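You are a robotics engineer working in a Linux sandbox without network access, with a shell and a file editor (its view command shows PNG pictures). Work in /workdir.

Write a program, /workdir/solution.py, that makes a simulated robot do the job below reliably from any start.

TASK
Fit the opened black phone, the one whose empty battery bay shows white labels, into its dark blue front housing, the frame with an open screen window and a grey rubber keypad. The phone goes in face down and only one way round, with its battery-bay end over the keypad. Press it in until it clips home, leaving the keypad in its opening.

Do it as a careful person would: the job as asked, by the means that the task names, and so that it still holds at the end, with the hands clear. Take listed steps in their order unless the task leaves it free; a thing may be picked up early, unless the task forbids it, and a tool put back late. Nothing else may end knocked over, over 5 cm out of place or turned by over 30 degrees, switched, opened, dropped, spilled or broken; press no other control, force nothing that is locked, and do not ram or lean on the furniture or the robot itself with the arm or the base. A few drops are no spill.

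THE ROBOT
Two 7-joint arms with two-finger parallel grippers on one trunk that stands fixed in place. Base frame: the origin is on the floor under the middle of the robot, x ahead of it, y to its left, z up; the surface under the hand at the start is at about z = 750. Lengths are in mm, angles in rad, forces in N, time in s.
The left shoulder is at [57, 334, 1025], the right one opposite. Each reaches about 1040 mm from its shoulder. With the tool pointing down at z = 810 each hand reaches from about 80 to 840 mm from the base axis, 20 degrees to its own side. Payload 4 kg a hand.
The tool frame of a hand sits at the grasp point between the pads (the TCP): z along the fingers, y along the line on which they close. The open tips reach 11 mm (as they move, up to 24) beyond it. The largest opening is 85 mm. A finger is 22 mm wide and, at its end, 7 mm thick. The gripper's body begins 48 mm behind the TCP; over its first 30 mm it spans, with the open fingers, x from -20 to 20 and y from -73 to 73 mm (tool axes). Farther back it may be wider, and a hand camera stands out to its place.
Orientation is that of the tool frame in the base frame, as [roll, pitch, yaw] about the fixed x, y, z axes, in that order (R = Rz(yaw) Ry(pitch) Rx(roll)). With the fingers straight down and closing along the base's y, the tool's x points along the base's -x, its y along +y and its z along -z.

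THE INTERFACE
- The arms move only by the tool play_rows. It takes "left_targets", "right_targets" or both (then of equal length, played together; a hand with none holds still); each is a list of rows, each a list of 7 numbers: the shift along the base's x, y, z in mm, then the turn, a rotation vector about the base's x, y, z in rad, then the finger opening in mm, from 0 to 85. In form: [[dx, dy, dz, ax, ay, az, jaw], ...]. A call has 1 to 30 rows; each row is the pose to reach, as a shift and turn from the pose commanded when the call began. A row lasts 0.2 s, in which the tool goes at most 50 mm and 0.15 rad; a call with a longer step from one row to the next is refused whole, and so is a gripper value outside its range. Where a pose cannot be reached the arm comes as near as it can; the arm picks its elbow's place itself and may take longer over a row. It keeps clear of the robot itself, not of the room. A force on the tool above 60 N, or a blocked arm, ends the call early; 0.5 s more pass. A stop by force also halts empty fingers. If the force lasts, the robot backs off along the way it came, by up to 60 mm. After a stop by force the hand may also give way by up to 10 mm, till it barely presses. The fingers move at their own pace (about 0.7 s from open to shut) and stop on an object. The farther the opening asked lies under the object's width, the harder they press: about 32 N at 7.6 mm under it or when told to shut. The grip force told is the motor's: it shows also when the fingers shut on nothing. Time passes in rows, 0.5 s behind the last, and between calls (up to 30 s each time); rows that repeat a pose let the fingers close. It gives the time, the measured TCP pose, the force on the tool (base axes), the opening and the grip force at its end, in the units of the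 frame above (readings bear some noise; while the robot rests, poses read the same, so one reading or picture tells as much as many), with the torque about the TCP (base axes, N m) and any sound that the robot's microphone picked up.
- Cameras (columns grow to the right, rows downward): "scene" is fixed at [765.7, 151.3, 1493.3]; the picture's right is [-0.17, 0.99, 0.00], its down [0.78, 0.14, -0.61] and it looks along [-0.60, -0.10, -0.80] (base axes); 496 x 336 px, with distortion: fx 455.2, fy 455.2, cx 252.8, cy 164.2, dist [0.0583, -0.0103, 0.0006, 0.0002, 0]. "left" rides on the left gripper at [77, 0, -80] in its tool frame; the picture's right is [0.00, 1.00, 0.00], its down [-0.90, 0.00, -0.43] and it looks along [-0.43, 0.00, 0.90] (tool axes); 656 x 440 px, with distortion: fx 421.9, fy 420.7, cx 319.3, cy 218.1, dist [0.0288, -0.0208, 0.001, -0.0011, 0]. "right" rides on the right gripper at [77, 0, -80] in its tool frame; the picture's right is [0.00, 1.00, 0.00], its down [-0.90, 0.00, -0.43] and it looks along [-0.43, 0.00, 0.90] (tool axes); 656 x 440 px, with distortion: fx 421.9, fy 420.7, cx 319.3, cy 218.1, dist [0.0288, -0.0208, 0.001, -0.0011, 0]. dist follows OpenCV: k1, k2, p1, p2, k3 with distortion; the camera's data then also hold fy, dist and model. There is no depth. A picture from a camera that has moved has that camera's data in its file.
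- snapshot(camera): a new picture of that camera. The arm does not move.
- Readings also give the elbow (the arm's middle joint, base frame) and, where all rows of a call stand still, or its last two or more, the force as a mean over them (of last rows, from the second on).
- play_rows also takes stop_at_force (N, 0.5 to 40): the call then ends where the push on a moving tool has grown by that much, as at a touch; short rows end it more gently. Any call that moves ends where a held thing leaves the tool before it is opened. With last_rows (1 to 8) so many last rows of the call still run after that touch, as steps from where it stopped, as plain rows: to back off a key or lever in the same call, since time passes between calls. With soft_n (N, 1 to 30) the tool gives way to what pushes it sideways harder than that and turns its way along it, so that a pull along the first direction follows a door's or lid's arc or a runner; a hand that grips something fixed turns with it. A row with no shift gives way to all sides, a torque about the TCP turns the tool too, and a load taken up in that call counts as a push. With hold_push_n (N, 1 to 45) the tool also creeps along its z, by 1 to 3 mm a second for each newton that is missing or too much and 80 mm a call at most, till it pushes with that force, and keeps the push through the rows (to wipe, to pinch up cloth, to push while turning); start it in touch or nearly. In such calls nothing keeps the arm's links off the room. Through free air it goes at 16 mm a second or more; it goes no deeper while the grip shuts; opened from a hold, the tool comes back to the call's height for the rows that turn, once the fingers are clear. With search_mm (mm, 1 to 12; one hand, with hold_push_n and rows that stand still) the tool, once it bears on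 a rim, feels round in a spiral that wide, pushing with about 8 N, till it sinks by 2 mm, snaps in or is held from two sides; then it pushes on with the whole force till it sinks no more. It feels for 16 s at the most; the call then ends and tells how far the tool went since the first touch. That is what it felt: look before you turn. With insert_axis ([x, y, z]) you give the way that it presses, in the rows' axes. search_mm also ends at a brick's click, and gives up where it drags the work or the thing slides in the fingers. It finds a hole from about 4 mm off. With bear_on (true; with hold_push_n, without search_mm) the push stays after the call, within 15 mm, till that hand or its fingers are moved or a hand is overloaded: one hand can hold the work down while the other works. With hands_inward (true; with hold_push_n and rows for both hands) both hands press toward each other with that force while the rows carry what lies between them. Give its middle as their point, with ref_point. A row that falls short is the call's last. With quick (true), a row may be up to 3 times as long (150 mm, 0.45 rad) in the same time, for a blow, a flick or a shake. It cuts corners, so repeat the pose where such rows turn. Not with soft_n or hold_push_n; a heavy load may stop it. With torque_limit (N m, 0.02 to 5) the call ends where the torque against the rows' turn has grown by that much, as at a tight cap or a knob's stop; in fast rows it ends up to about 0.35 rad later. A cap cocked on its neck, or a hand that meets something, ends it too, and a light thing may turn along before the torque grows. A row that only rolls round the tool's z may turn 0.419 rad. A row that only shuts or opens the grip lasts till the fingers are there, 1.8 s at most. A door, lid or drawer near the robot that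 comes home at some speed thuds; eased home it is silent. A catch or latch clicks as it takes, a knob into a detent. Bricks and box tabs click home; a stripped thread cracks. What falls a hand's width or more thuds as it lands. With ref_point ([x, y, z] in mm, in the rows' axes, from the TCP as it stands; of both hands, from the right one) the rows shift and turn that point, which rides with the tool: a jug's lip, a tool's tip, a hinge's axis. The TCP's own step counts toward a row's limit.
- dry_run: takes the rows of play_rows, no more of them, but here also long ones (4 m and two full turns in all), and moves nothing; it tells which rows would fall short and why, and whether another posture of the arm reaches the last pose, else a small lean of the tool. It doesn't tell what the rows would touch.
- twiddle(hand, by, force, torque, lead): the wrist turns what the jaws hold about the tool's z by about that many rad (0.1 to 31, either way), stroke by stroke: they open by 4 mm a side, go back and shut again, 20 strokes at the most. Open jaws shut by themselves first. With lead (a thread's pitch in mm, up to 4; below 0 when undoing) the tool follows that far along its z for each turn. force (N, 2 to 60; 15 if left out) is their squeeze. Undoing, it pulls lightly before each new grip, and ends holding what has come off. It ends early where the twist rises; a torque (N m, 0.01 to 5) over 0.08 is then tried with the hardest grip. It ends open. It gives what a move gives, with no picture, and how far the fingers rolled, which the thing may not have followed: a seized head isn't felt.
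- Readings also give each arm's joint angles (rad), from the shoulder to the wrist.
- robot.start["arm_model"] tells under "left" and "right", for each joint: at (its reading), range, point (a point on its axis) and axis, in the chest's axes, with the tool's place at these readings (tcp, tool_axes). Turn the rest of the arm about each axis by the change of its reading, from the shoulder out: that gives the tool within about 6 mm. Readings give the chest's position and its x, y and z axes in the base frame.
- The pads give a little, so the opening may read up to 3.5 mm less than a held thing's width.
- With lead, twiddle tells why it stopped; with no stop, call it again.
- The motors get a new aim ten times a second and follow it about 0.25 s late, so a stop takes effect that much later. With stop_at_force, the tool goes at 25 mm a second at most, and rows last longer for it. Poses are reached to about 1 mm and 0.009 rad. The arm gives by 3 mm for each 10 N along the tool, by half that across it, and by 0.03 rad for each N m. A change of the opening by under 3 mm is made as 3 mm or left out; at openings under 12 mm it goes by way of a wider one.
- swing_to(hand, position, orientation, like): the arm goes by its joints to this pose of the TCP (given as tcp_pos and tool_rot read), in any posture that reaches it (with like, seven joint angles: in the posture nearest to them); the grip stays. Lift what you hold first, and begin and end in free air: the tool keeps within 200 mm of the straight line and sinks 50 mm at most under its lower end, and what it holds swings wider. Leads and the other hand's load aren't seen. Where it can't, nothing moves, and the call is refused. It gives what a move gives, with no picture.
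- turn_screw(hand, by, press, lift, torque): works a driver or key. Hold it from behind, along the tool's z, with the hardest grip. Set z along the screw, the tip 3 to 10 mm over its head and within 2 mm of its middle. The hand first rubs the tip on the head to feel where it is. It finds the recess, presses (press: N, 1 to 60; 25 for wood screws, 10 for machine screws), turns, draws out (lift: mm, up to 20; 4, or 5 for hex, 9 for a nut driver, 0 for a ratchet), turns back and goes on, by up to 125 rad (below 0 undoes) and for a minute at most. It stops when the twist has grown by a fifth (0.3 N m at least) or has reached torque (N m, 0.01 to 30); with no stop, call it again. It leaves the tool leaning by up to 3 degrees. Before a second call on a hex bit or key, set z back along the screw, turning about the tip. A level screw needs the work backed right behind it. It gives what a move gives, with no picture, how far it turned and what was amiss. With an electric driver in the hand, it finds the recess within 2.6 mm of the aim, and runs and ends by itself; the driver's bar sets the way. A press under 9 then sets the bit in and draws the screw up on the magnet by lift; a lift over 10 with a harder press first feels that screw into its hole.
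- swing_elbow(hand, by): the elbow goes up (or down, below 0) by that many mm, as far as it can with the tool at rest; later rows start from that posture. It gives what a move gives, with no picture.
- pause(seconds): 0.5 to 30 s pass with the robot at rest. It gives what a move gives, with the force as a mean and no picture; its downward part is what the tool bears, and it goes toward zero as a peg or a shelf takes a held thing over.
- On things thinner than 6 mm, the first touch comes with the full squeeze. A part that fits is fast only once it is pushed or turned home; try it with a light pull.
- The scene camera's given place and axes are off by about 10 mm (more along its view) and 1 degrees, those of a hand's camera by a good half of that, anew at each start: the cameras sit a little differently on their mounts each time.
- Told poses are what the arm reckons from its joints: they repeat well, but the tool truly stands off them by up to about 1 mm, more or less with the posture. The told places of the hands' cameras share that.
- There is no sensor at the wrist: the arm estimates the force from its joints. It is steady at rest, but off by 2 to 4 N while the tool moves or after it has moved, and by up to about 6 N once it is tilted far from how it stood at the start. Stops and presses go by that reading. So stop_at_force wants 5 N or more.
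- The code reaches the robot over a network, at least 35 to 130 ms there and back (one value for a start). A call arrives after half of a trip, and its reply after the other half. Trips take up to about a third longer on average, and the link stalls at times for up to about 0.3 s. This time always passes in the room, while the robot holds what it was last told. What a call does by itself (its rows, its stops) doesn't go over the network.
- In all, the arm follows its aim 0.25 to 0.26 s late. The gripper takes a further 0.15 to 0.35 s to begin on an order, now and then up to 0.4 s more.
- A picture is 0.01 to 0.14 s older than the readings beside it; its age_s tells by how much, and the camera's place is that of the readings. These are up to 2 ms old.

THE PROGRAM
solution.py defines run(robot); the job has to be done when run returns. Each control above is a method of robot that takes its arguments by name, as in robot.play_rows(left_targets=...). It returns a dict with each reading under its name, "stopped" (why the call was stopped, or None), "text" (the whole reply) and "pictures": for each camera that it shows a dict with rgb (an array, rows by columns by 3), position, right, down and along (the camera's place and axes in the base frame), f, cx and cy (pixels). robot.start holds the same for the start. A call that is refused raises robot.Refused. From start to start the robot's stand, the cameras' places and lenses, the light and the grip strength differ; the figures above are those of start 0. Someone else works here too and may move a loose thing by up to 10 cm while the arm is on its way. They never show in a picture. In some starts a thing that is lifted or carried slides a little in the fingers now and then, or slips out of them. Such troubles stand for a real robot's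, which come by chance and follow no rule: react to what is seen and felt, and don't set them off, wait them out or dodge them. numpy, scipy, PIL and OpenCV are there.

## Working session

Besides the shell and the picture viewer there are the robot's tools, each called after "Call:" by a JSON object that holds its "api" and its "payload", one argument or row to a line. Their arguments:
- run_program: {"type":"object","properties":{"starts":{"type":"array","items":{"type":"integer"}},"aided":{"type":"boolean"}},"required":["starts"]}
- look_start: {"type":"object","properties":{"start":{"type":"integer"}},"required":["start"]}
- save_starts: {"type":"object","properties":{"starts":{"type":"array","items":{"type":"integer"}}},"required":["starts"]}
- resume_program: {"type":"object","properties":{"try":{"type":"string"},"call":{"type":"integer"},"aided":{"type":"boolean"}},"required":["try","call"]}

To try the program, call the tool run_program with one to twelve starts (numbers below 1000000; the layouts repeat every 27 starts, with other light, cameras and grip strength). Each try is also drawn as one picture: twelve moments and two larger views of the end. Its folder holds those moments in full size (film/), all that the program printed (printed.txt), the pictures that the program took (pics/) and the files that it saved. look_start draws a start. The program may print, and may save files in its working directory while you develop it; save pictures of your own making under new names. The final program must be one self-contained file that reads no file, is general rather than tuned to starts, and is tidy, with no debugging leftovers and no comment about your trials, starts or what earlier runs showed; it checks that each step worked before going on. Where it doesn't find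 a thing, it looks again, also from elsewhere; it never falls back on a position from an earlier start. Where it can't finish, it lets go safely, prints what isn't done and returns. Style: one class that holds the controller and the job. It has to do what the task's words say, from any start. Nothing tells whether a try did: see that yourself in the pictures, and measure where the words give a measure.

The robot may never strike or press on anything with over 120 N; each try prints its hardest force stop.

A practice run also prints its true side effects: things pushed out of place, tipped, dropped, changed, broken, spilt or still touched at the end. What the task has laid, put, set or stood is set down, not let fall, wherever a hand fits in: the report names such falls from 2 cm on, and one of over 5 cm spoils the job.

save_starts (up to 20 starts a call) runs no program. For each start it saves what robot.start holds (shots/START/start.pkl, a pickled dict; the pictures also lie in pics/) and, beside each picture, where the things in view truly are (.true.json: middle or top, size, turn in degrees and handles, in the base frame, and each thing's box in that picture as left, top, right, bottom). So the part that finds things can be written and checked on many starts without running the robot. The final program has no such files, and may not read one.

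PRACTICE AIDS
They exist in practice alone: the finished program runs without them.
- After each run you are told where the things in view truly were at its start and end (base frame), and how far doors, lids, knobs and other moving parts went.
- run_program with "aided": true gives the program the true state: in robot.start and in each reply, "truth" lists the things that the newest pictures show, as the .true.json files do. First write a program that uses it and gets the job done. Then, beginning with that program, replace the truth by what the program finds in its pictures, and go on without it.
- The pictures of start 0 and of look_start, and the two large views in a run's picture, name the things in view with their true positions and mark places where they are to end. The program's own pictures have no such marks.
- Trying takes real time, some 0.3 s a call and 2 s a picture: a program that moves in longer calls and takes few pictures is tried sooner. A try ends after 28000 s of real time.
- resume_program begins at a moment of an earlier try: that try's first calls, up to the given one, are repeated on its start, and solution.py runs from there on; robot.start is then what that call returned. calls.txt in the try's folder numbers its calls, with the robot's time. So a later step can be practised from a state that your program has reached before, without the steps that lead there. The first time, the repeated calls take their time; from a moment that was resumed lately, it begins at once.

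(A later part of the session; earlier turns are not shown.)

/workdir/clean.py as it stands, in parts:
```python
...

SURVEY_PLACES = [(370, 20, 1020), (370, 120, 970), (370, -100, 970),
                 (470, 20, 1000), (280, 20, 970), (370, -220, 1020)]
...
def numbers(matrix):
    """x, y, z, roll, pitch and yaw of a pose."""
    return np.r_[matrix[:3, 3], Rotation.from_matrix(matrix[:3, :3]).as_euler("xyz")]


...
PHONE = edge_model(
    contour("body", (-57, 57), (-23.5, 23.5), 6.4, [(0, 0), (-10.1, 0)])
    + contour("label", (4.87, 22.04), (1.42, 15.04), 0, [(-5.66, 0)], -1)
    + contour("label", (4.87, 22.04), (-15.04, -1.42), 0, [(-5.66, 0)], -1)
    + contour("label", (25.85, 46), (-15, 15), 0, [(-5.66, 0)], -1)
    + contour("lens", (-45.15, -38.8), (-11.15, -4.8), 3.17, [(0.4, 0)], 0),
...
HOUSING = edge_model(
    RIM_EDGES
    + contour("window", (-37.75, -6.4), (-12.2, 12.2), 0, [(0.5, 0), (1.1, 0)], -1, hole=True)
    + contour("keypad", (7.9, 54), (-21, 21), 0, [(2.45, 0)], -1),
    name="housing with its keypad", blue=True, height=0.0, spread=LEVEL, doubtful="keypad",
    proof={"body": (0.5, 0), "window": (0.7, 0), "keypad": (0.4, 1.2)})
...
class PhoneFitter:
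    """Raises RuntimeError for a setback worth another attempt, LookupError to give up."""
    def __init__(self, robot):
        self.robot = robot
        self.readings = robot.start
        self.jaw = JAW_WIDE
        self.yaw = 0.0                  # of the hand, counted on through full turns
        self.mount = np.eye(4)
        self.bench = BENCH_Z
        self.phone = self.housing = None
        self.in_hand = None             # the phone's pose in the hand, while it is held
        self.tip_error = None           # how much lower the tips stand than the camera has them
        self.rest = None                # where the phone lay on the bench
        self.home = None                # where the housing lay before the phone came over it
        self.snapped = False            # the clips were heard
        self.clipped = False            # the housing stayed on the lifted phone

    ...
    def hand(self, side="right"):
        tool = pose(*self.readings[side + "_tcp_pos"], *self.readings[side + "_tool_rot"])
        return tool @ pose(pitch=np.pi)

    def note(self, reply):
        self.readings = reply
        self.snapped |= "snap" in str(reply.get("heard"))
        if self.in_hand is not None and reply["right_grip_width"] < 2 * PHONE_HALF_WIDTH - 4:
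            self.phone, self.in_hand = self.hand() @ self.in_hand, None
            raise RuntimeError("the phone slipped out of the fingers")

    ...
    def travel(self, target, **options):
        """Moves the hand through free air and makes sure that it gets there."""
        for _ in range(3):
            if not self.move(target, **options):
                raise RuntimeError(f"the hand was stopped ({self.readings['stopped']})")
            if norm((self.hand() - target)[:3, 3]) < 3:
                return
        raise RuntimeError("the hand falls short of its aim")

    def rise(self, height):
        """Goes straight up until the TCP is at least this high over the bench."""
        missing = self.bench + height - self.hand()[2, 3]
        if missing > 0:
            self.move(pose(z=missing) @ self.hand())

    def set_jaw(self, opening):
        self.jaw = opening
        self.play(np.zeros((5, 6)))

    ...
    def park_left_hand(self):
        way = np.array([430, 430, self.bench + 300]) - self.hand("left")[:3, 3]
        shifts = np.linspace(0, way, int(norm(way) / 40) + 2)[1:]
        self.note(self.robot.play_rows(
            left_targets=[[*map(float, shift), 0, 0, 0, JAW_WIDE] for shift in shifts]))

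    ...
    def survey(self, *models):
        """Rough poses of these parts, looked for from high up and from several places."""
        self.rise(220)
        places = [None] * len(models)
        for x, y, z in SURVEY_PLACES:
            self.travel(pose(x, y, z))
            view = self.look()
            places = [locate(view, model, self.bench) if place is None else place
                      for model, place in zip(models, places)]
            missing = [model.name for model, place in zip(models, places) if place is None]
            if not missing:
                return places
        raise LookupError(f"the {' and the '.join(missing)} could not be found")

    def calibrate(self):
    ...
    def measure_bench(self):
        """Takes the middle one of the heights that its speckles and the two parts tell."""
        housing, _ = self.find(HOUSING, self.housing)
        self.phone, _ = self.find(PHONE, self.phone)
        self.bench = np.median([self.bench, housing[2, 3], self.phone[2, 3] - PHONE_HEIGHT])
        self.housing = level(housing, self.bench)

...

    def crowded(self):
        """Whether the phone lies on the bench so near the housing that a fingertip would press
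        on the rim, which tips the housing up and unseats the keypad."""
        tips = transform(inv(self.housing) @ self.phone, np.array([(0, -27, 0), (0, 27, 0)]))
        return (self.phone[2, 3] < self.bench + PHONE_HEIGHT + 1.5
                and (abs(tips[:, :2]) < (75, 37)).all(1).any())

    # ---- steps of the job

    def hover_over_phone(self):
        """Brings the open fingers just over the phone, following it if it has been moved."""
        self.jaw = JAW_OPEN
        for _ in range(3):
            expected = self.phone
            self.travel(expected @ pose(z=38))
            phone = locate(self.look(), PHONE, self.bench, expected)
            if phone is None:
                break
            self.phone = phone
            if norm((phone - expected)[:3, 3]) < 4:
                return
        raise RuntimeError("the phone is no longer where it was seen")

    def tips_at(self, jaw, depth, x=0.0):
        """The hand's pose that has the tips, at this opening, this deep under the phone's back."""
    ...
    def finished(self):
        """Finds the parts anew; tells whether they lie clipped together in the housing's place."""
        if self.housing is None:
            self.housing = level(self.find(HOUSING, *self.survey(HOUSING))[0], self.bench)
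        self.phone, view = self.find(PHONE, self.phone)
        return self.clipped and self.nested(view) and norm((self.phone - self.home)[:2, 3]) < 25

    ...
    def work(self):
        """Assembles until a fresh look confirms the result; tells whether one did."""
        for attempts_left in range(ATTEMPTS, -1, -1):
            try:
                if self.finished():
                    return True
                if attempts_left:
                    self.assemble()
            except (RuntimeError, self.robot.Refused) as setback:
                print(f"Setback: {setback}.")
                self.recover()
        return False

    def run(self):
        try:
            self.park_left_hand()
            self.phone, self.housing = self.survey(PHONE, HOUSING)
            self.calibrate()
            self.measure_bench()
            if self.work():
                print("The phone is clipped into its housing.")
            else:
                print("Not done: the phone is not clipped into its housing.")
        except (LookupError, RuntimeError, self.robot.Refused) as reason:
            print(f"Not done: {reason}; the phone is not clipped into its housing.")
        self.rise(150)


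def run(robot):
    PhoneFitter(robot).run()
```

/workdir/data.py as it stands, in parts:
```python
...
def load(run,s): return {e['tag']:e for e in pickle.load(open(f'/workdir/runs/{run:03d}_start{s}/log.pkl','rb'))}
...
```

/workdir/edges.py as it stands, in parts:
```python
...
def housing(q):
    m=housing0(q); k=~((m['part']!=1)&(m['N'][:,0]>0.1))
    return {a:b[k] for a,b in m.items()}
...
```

```bash
cd /workdir && cp clean.py tmp/clean_v022.py && python - <<'EOF'
s=open('clean.py').read()
def rep(a,b):
    global s
    assert s.count(a)==1,(a,s.count(a))
    s=s.replace(a,b)

rep('''SURVEY_PLACES = [''','''ARM_POSTURE = [0.35, 0.55, -0.9, 1.4, 0.45, 1.4, 1.9]    # joint angles: elbow up and out
SURVEY_PLACES = [''')

rep('''        self.phone = self.housing = None
        self.in_hand = None ''','''        self.phone = self.housing = None
        self.prepared = False           # the parts are found, the camera and the bench measured
        self.in_hand = None ''')

rep('''                return
        raise RuntimeError("the hand falls short of its aim")
''','''                return
        if self.in_hand is None:
            self.take_posture()
        raise RuntimeError("the hand falls short of its aim")
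''')

rep('''    def set_jaw(self, opening):''','''    def take_posture(self):
        """Swings the arm, high over the bench, into a posture that leaves its joints room."""
        self.rise(270)
        try:
            self.note(self.robot.swing_to(hand="right", position=list(SURVEY_PLACES[0]),
                                          orientation=[np.pi, 0, np.pi], like=ARM_POSTURE))
            self.yaw = 0.0
        except self.robot.Refused as reason:
            print(f"The arm keeps its posture: {reason}.")

    def set_jaw(self, opening):''')

rep('''        self.rise(220)
        places = [None]''','''        self.take_posture()
        places = [None]''')

rep('''    # ---- steps of the job

''','''    # ---- steps of the job

    def prepare(self):
        self.park_left_hand()
        self.phone, self.housing = self.survey(PHONE, HOUSING)
        self.calibrate()
        self.measure_bench()
        self.prepared = True

''')

rep('''            try:
                if self.finished():
                    return True
''','''            try:
                if not self.prepared:
                    self.prepare()
                if self.finished():
                    return True
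''')

old=s[s.index("    def run(self):\n        try:\n            self.park_left_hand()"):s.index("def run(robot):")]
new='''    def run(self):
        try:
            done = self.work()
        except LookupError as reason:
            print(f"Giving up: {reason}.")
            done = False
        self.rise(150)
        print("The phone is clipped into its housing." if done
              else "Not done: the phone is not clipped into its housing.")


'''
s=s.replace(old,new)
open('clean.py','w').write(s)
EOF
cat > dbg_arm3.py <<'EOF'


_tp = PhoneFitter.take_posture
def _tp2(self):
    t0 = self.readings["time"]; q0 = self.readings["right_joint angles"]
    _tp(self)
    r = self.readings
    print("posture", t0, q0, "->", r["time"], np.round(numbers(self.hand()), 2).tolist(), r["right_joint angles"], r["right_elbow"], r["stopped"], r["right_contact_force"])
PhoneFitter.take_posture = _tp2
EOF
cat clean.py dev.py dbg_arm3.py > solution.py; awk 'length>102 {print FILENAME": "FNR": "length}' clean.py
```

```text
(no output)
```

Call:
{"api": "run_program", "payload": {
  "starts": [125,110,219]
}}

```text
start 125: the program ran to its end; ended at 98 s after 70 calls; force stops 0; side effects: none; picture: runs/026_start125/film.png
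truly, at the start (base frame, mm): phone front housing middle [410.0, 40.0, 754.0], turned 90.0 degrees; hot air station middle [545.0, -366.0, 817.0], turned -90.0 degrees; hot air heat knob middle [469.0, -352.0, 808.0], turned to -0.0 degrees (shut -120.0, open 120.0); hot air switch middle [474.0, -395.0, 807.0], turned to 12.0 degrees (shut 12.0, open -12.0); hot air handpiece middle [584.0, -288.0, 795.0], turned -180.0 degrees; hot air cradle middle [593.0, -288.0, 780.0], turned 90.0 degrees; hot air station plug middle [510.0, 250.0, 783.0], turned 90.0 degrees; rubber keypad middle [441.0, 40.0, 751.0], turned 90.0 degrees; grey phone battery middle [545.0, 100.0, 753.0], turned 172.0 degrees; hot air station flex middle [513.0, 18.0, 757.0]; red screwdriver middle [536.0, -138.0, 756.0], turned 98.0 degrees; yellow screwdriver middle [513.0, -128.0, 756.0], turned 87.0 degrees; loudspeaker module middle [705.0, -205.0, 752.0], turned 140.0 degrees; parts tray middle [550.0, -5.0, 759.0], turned 92.0 degrees; meter stand middle [787.0, -354.0, 768.0], turned to 0.0 degrees (shut 74.0, open 0.0); blue phone battery middle [605.0, 75.0, 753.0], turned -160.0 degrees
truly, at the end (base frame, mm): phone front housing middle [410.0, 40.0, 754.0], turned 90.0 degrees; opened keypad phone middle [411.0, 40.0, 759.0], turned 90.0 degrees; rubber keypad middle [441.0, 39.0, 751.0], turned 90.0 degrees; hot air station flex middle [513.0, 18.0, 757.0]; parts tray middle [550.0, -5.0, 759.0], turned 92.0 degrees; grey phone battery middle [545.0, 100.0, 753.0], turned 172.0 degrees; blue phone battery middle [605.0, 75.0, 753.0], turned -160.0 degrees; hot air station plug middle [510.0, 250.0, 783.0], turned 90.0 degrees; yellow screwdriver middle [513.0, -128.0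, 756.0], turned 87.0 degrees; red screwdriver middle [536.0, -138.0, 756.0], turned 98.0 degrees; charging hub plug middle [510.0, 347.0, 783.0], turned 90.0 degrees; board brush middle [625.0, -120.0, 758.0], turned 94.0 degrees; green flux lid middle [698.0, -22.0, 771.0], turned -100.0 degrees; flux jar middle [698.0, -22.0, 762.0], turned -100.0 degrees; cream socket adaptor middle [739.0, 133.0, 841.0], turned 80.0 degrees; board shield middle [695.0, -130.0, 752.0], turned 93.0 degrees
truly, parts that move: hot air heat knob turns from -120 (shut) to 120 (open) degrees: -0 at the start, -0 to -0 on the way, -0 at the end; hot air switch turns from 12 (shut) to -12 (open) degrees: 12 at the start, 12 to 12 on the way, 12 at the end; meter stand turns from 74 (shut) to 0 (open) degrees: 0 at the start, 0 to 0 on the way, 0 at the end
posture 3.4 [0.478, 0.595, 0.909, 1.398, -0.468, 1.374, -2.705] -> 18.5 [370.2, 20.0, 1020.0, -0.0, 0.0, -0.0] [0.316, 0.546, -0.881, 1.41, 0.419, 1.381, 1.934] [266.1, -271.1, 1387.0] None [0.9, -0.1, -0.1]
51 finished False -0.1 -139.7 10.8 -1.4 0.1 -0.0 
61 gauge_tips None bench 748.56 top 10.84 err 0.40 tcp 777.09 
82 insert True -1.5 1.7 14.5 -0.1 -0.0 -0.1 snap=False
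   t=84 heard=snap, click stopped= z=779.5 w=46.8
85 press None  snap=True
89 pull_test True G -0.3 0.6 -18.4 0.3 0.0 0.2 
97 finished True -0.0 -0.2 14.1 -0.4 0.4 0.2 
The phone is clipped into its housing.

start 110: the program ran to its end; ended at 100 s after 83 calls; force stops 0; side effects: none; picture: runs/026_start110/film.png
truly, at the start (base frame, mm): phone front housing middle [410.0, 90.0, 754.0], turned 90.0 degrees; hot air station middle [545.0, -316.0, 817.0], turned -90.0 degrees; hot air heat knob middle [469.0, -302.0, 808.0], turned to -0.0 degrees (shut -120.0, open 120.0); hot air switch middle [474.0, -345.0, 807.0], turned to 12.0 degrees (shut 12.0, open -12.0); hot air handpiece middle [584.0, -238.0, 795.0], turned -180.0 degrees; hot air station plug middle [510.0, 300.0, 783.0], turned 90.0 degrees; hot air cradle middle [593.0, -238.0, 780.0], turned 90.0 degrees; grey phone battery middle [545.0, 150.0, 753.0], turned 172.0 degrees; red screwdriver middle [536.0, -88.0, 756.0], turned 98.0 degrees; yellow screwdriver middle [513.0, -78.0, 756.0], turned 87.0 degrees; cream socket adaptor middle [739.0, 183.0, 841.0], turned 80.0 degrees; charging hub plug middle [510.0, 397.0, 783.0], turned 90.0 degrees; hot air station flex middle [513.0, 68.0, 757.0]; blue phone battery middle [605.0, 125.0, 753.0], turned -160.0 degrees; rubber keypad middle [441.0, 90.0, 751.0], turned 90.0 degrees; parts tray middle [550.0, 45.0, 759.0], turned 92.0 degrees
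truly, at the end (base frame, mm): phone front housing middle [411.0, 90.0, 754.0], turned 90.0 degrees; opened keypad phone middle [411.0, 90.0, 759.0], turned 90.0 degrees; rubber keypad middle [441.0, 90.0, 751.0], turned 90.0 degrees; hot air station flex middle [513.0, 68.0, 757.0]; parts tray middle [550.0, 45.0, 759.0], turned 92.0 degrees; grey phone battery middle [545.0, 150.0, 753.0], turned 172.0 degrees; blue phone battery middle [605.0, 125.0, 753.0], turned -160.0 degrees; hot air station plug middle [510.0, 300.0, 783.0], turned 90.0 degrees; yellow screwdriver middle [513.0, -78.0, 756.0], turned 87.0 degrees; black phone charger middle [510.0, 494.0, 792.0], turned 90.0 degrees; charging hub plug middle [510.0, 397.0, 783.0], turned 90.0 degrees; red screwdriver middle [536.0, -88.0, 756.0], turned 98.0 degrees; board brush middle [625.0, -70.0, 758.0], turned 94.0 degrees; green flux lid middle [698.0, 28.0, 771.0], turned -100.0 degrees; flux jar middle [698.0, 28.0, 762.0], turned -100.0 degrees; cream socket adaptor middle [739.0, 183.0, 841.0], turned 80.0 degrees
truly, parts that move: hot air heat knob turns from -120 (shut) to 120 (open) degrees: -0 at the start, -0 to -0 on the way, -0 at the end; hot air switch turns from 12 (shut) to -12 (open) degrees: 12 at the start, 12 to 12 on the way, 12 at the end
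posture 1.9 [-0.351, 0.485, -0.915, 1.457, 0.386, 1.386, 2.562] -> 4.6 [369.6, 20.2, 1019.6, -0.0, -0.0, -0.0] [0.319, 0.543, -0.876, 1.415, 0.417, 1.375, 1.937] [265.1, -270.0, 1388.0] None [1.2, 1.6, -0.4]
36 finished False -1.1 -139.9 10.8 -1.1 -0.0 -0.0 
47 gauge_tips None bench 749.52 top 11.08 err -0.45 tcp 777.43 
   t=57 heard=None stopped= 1 (right hand): the held thing left the tool; z=790.1 w=36.7
Setback: the phone slipped out of the fingers.
62 finished False -1.4 -139.0 11.1 -1.1 -0.0 1.0 
83 insert True -1.3 1.5 14.0 -0.2 -0.1 0.1 snap=False
   t=85 heard=snap, click stopped= z=779.3 w=46.8
86 press None  snap=True
90 pull_test True G -0.2 -0.6 -16.6 0.1 0.1 -0.2 
99 finished True 0.5 -0.0 14.0 -0.0 0.2 0.2 
The phone is clipped into its housing.

start 219: the program ran to its end; ended at 86 s after 71 calls; force stops 0; side effects: none; picture: runs/026_start219/film.png
truly, at the start (base frame, mm): phone front housing middle [410.0, 140.0, 754.0], turned 90.0 degrees; hot air station middle [545.0, -266.0, 817.0], turned -90.0 degrees; hot air handpiece middle [584.0, -188.0, 795.0], turned -180.0 degrees; hot air heat knob middle [469.0, -252.0, 808.0], turned to -0.0 degrees (shut -120.0, open 120.0); red screwdriver middle [536.0, -38.0, 756.0], turned 98.0 degrees; yellow screwdriver middle [513.0, -28.0, 756.0], turned 87.0 degrees; hot air cradle middle [593.0, -188.0, 780.0], turned 90.0 degrees; hot air switch middle [474.0, -295.0, 807.0], turned to 12.0 degrees (shut 12.0, open -12.0); hot air station plug middle [510.0, 350.0, 783.0], turned 90.0 degrees; board brush middle [625.0, -20.0, 758.0], turned 94.0 degrees; charging hub plug middle [510.0, 447.0, 783.0], turned 90.0 degrees; opened keypad phone middle [410.0, 0.0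, 756.0], turned 90.0 degrees; loudspeaker module middle [705.0, -105.0, 752.0], turned 140.0 degrees; cracked phone shell middle [702.0, -65.0, 753.0], turned 91.0 degrees; board shield middle [695.0, -30.0, 752.0], turned 93.0 degrees; parts tray middle [550.0, 95.0, 759.0], turned 92.0 degrees
truly, at the end (base frame, mm): phone front housing middle [411.0, 139.0, 754.0], turned 90.0 degrees; opened keypad phone middle [411.0, 139.0, 759.0], turned 90.0 degrees; rubber keypad middle [442.0, 139.0, 751.0], turned 90.0 degrees; hot air station flex middle [513.0, 118.0, 757.0]; parts tray middle [550.0, 95.0, 759.0], turned 92.0 degrees; grey phone battery middle [545.0, 200.0, 753.0], turned 172.0 degrees; blue phone battery middle [605.0, 175.0, 753.0], turned -160.0 degrees; hot air station plug middle [510.0, 350.0, 783.0], turned 90.0 degrees; yellow screwdriver middle [513.0, -28.0, 756.0], turned 87.0 degrees; charging hub plug middle [510.0, 447.0, 783.0], turned 90.0 degrees; red screwdriver middle [536.0, -38.0, 756.0], turned 98.0 degrees; black phone charger middle [510.0, 544.0, 792.0], turned 90.0 degrees; board brush middle [625.0, -20.0, 758.0], turned 94.0 degrees; green flux lid middle [698.0, 78.0, 771.0], turned -100.0 degrees; flux jar middle [698.0, 78.0, 762.0], turned -100.0 degrees; soldering station plug middle [510.0, 641.0, 783.0], turned 90.0 degrees
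truly, parts that move: hot air heat knob turns from -120 (shut) to 120 (open) degrees: -0 at the start, -0 to -0 on the way, -0 at the end; hot air switch turns from 12 (shut) to -12 (open) degrees: 12 at the start, 12 to 12 on the way, 12 at the end
posture 1.2 [0.016, 0.606, -0.695, 1.316, 0.38, 1.351, 2.442] -> 4.4 [369.6, 20.3, 1020.1, 0.0, -0.0, 0.0] [0.311, 0.543, -0.89, 1.419, 0.424, 1.374, 1.932] [265.1, -272.1, 1387.1] None [0.3, 0.9, 0.1]
37 finished False -0.5 -140.0 11.1 -1.1 -0.2 -0.0 
47 gauge_tips None bench 750.03 top 10.79 err 0.26 tcp 778.37 
69 insert True -1.6 1.7 14.0 -0.2 0.4 0.0 snap=False
   t=71 heard=snap stopped= z=781.8 w=46.4
72 press None  snap=True
76 pull_test True G -0.5 -0.3 -18.0 -0.1 0.1 0.1 
85 finished True 0.7 -0.8 13.9 0.1 -0.1 -0.1 
The phone is clipped into its housing.
```

View /workdir/runs/026_start125/film.png

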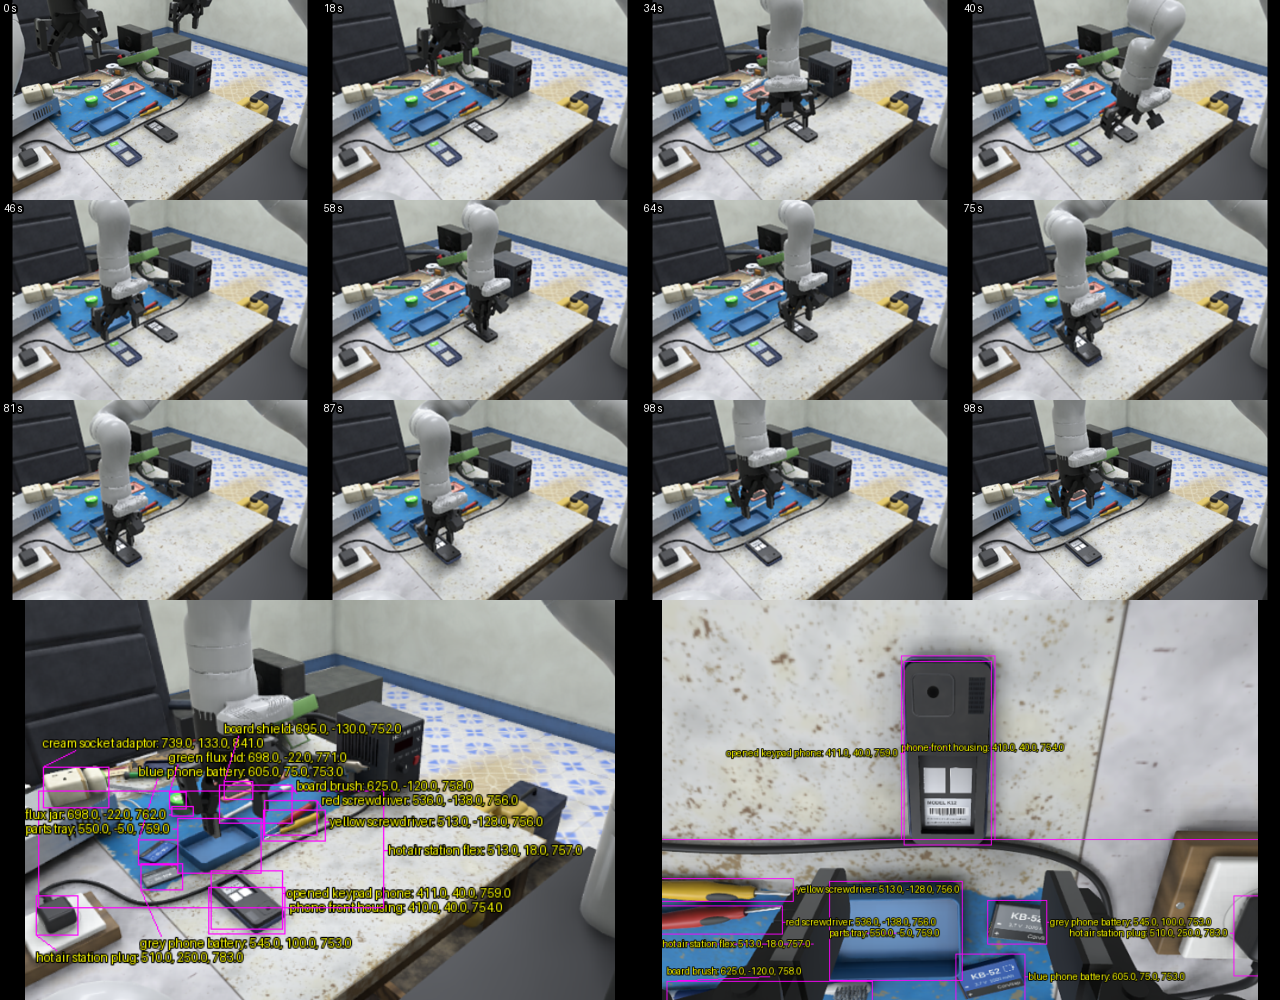

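Call:
{"api": "save_starts", "payload": {
  "starts": [301,302,303,304,305,306,307,308,309,310,311,312,313,314,315,316,317,318,319,320]
}}

```text
shots/301: start.pkl, pics/000_scene.true.json, pics/000_right.true.json, pics/000_left.true.json
shots/302: start.pkl, pics/000_scene.true.json, pics/000_right.true.json, pics/000_left.true.json
shots/303: start.pkl, pics/000_scene.true.json, pics/000_right.true.json, pics/000_left.true.json
shots/304: start.pkl, pics/000_scene.true.json, pics/000_right.true.json, pics/000_left.true.json
shots/305: start.pkl, pics/000_scene.true.json, pics/000_right.true.json, pics/000_left.true.json
shots/306: start.pkl, pics/000_scene.true.json, pics/000_right.true.json, pics/000_left.true.json
shots/307: start.pkl, pics/000_scene.true.json, pics/000_right.true.json, pics/000_left.true.json
shots/308: start.pkl, pics/000_scene.true.json, pics/000_right.true.json, pics/000_left.true.json
shots/309: start.pkl, pics/000_scene.true.json, pics/000_right.true.json, pics/000_left.true.json
shots/310: start.pkl, pics/000_scene.true.json, pics/000_right.true.json, pics/000_left.true.json
shots/311: start.pkl, pics/000_scene.true.json, pics/000_right.true.json, pics/000_left.true.json
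shots/312: start.pkl, pics/000_scene.true.json, pics/000_right.true.json, pics/000_left.true.json
shots/313: start.pkl, pics/000_scene.true.json, pics/000_right.true.json, pics/000_left.true.json
shots/314: start.pkl, pics/000_scene.true.json, pics/000_right.true.json, pics/000_left.true.json
shots/315: start.pkl, pics/000_scene.true.json, pics/000_right.true.json, pics/000_left.true.json
shots/316: start.pkl, pics/000_scene.true.json, pics/000_right.true.json, pics/000_left.true.json
shots/317: start.pkl, pics/000_scene.true.json, pics/000_right.true.json, pics/000_left.true.json
shots/318: start.pkl, pics/000_scene.true.json, pics/000_right.true.json, pics/000_left.true.json
shots/319: start.pkl, pics/000_scene.true.json, pics/000_right.true.json, pics/000_left.true.json
shots/320: start.pkl, pics/000_scene.true.json, pics/000_right.true.json, pics/000_left.true.json
```

Call:
{"api": "save_starts", "payload": {
  "starts": [321,322,323,324,325,326,327,328,329,330,331,332,333,334,335,336,337,338,339,340]
}}

```text
shots/321: start.pkl, pics/000_scene.true.json, pics/000_right.true.json, pics/000_left.true.json
shots/322: start.pkl, pics/000_scene.true.json, pics/000_right.true.json, pics/000_left.true.json
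shots/323: start.pkl, pics/000_scene.true.json, pics/000_right.true.json, pics/000_left.true.json
shots/324: start.pkl, pics/000_scene.true.json, pics/000_right.true.json, pics/000_left.true.json
shots/325: start.pkl, pics/000_scene.true.json, pics/000_right.true.json, pics/000_left.true.json
shots/326: start.pkl, pics/000_scene.true.json, pics/000_right.true.json, pics/000_left.true.json
shots/327: start.pkl, pics/000_scene.true.json, pics/000_right.true.json, pics/000_left.true.json
shots/328: start.pkl, pics/000_scene.true.json, pics/000_right.true.json, pics/000_left.true.json
shots/329: start.pkl, pics/000_scene.true.json, pics/000_right.true.json, pics/000_left.true.json
shots/330: start.pkl, pics/000_scene.true.json, pics/000_right.true.json, pics/000_left.true.json
shots/331: start.pkl, pics/000_scene.true.json, pics/000_right.true.json, pics/000_left.true.json
shots/332: start.pkl, pics/000_scene.true.json, pics/000_right.true.json, pics/000_left.true.json
shots/333: start.pkl, pics/000_scene.true.json, pics/000_right.true.json, pics/000_left.true.json
shots/334: start.pkl, pics/000_scene.true.json, pics/000_right.true.json, pics/000_left.true.json
shots/335: start.pkl, pics/000_scene.true.json, pics/000_right.true.json, pics/000_left.true.json
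shots/336: start.pkl, pics/000_scene.true.json, pics/000_right.true.json, pics/000_left.true.json
shots/337: start.pkl, pics/000_scene.true.json, pics/000_right.true.json, pics/000_left.true.json
shots/338: start.pkl, pics/000_scene.true.json, pics/000_right.true.json, pics/000_left.true.json
shots/339: start.pkl, pics/000_scene.true.json, pics/000_right.true.json, pics/000_left.true.json
shots/340: start.pkl, pics/000_scene.true.json, pics/000_right.true.json, pics/000_left.true.json
```

Call:
{"api": "save_starts", "payload": {
  "starts": [341,342,343,344,345,346,347,348,349,350,351,352,353,354,355,356,357,358,359,360]
}}

```text
shots/341: start.pkl, pics/000_scene.true.json, pics/000_right.true.json, pics/000_left.true.json
shots/342: start.pkl, pics/000_scene.true.json, pics/000_right.true.json, pics/000_left.true.json
shots/343: start.pkl, pics/000_scene.true.json, pics/000_right.true.json, pics/000_left.true.json
shots/344: start.pkl, pics/000_scene.true.json, pics/000_right.true.json, pics/000_left.true.json
shots/345: start.pkl, pics/000_scene.true.json, pics/000_right.true.json, pics/000_left.true.json
shots/346: start.pkl, pics/000_scene.true.json, pics/000_right.true.json, pics/000_left.true.json
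shots/347: start.pkl, pics/000_scene.true.json, pics/000_right.true.json, pics/000_left.true.json
shots/348: start.pkl, pics/000_scene.true.json, pics/000_right.true.json, pics/000_left.true.json
shots/349: start.pkl, pics/000_scene.true.json, pics/000_right.true.json, pics/000_left.true.json
shots/350: start.pkl, pics/000_scene.true.json, pics/000_right.true.json, pics/000_left.true.json
shots/351: start.pkl, pics/000_scene.true.json, pics/000_right.true.json, pics/000_left.true.json
shots/352: start.pkl, pics/000_scene.true.json, pics/000_right.true.json, pics/000_left.true.json
shots/353: start.pkl, pics/000_scene.true.json, pics/000_right.true.json, pics/000_left.true.json
shots/354: start.pkl, pics/000_scene.true.json, pics/000_right.true.json, pics/000_left.true.json
shots/355: start.pkl, pics/000_scene.true.json, pics/000_right.true.json, pics/000_left.true.json
shots/356: start.pkl, pics/000_scene.true.json, pics/000_right.true.json, pics/000_left.true.json
shots/357: start.pkl, pics/000_scene.true.json, pics/000_right.true.json, pics/000_left.true.json
shots/358: start.pkl, pics/000_scene.true.json, pics/000_right.true.json, pics/000_left.true.json
shots/359: start.pkl, pics/000_scene.true.json, pics/000_right.true.json, pics/000_left.true.json
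shots/360: start.pkl, pics/000_scene.true.json, pics/000_right.true.json, pics/000_left.true.json
```

```bash
cd /workdir && python - <<'EOF'
import pickle,glob,numpy as np,os,cv2
rows=[]
for f in sorted(glob.glob('shots/*/start.pkl'), key=lambda p:int(p.split('/')[1])):
    s=int(f.split('/')[1]); d=pickle.load(open(f,'rb'))
    im=d['pictures']['right']['rgb'].astype(np.float32)
    g=im.mean(2)
    lo,hi=np.percentile(g,(60,90)); w=np.median(im[(g>=lo)&(g<=hi)],0)
    noise=np.median(abs(g-cv2.medianBlur(g,3)))
    nz=np.mean(abs(g-cv2.GaussianBlur(g,(0,0),1))[g>lo].clip(0,8))
    sharp=np.percentile(abs(cv2.Laplacian(cv2.GaussianBlur(g,(0,0),0.7),cv2.CV_32F)),99.5)/w.mean()
    rows.append((s,d,w,nz,sharp,(im.max(2)>=254).mean()))
    q=d['right_joint angles']; ql=d['left_joint angles']
    odd=q[2]>0 or q[6]<2 or q[1]<0.3 or abs(d['right_tool_rot'][1])>0.05
    if odd: print('R',s,d['right_tcp_pos'],d['right_tool_rot'],q,d['right_elbow'])
    oddl=(ql[2]>0)!=(ql[6]<0) or ql[1]<0.3
    if oddl: print('L',s,d['left_tcp_pos'],ql,d['left_elbow'])
print(len(rows))
P=np.array([r[1]['right_tcp_pos'] for r in rows]); print(P.min(0),P.max(0))
P=np.array([r[1]['left_tcp_pos'] for r in rows]); print(P.min(0),P.max(0))
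def show(name,key):
    o=sorted(rows,key=key)
    print(name,'low',[(r[0],round(float(key(r)),3)) for r in o[:5]],'high',[(r[0],round(float(key(r)),3)) for r in o[-5:]])
show('bright',lambda r:r[2].mean()); show('b/r',lambda r:r[2][2]/r[2][0]); show('noise',lambda r:r[3]/r[2].mean()); show('sharp',lambda r:r[4]); show('sat',lambda r:r[5])
show('f',lambda r:r[1]['pictures']['right']['f']); show('width',lambda r:r[1]['pictures']['right']['rgb'].shape[1])
EOF
```

```text
L 219 [436.6, 324.3, 1047.2] [2.211, -0.855, 1.265, 1.689, 0.817, 1.719, 2.208] [254.9, 576.1, 1305.2]
R 301 [582.5, -314.1, 938.6] [-3.142, 0.0, 3.141] [0.548, 0.731, 0.96, 1.415, -0.602, 1.304, -2.695] [307.1, -188.0, 1335.2]
L 306 [455.8, 295.2, 1024.9] [2.306, -0.833, 1.395, 1.682, 0.817, 1.625, 2.204] [274.1, 550.0, 1312.9]
R 310 [581.9, -347.3, 971.2] [3.141, 0.0, -3.14] [0.469, 0.686, 0.937, 1.356, -0.548, 1.368, -2.677] [305.0, -215.0, 1347.0]
R 312 [532.9, -330.8, 950.9] [-3.142, 0.002, -3.14] [0.684, 0.7, 1.194, 1.587, -0.668, 1.318, -2.538] [279.9, -162.9, 1342.9]
107
[ 435.5 -347.3  937.7] [ 588.4  -70.8 1047.8]
[436.6 119.  938. ] [ 595.4  459.1 1047.3]
bright low [(347, 107.333), (227, 111.0), (11, 114.0), (308, 115.333), (337, 116.667)] high [(235, 186.333), (326, 191.0), (329, 192.0), (340, 195.0), (303, 218.0)]
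b/r low [(14, 0.808), (4, 0.841), (359, 0.851), (303, 0.856), (345, 0.868)] high [(338, 1.313), (301, 1.315), (309, 1.326), (233, 1.403), (320, 1.652)]
noise low [(340, 0.009), (304, 0.009), (223, 0.009), (12, 0.01), (6, 0.01)] high [(321, 0.019), (213, 0.019), (0, 0.019), (203, 0.019), (227, 0.019)]
sharp low [(25, 0.124), (15, 0.13), (223, 0.135), (6, 0.136), (354, 0.137)] high [(17, 0.33), (227, 0.33), (311, 0.333), (0, 0.351), (203, 0.393)]
sat low [(1, 0.0), (6, 0.0), (7, 0.0), (10, 0.0), (11, 0.0)] high [(344, 0.053), (326, 0.055), (340, 0.107), (329, 0.112), (303, 0.161)]
f low [(0, 421.9), (1, 421.9), (2, 421.9), (3, 421.9), (4, 421.9)] high [(356, 421.9), (357, 421.9), (358, 421.9), (359, 421.9), (360, 421.9)]
width low [(0, 656.0), (1, 656.0), (2, 656.0), (3, 656.0), (4, 656.0)] high [(356, 656.0), (357, 656.0), (358, 656.0), (359, 656.0), (360, 656.0)]
```

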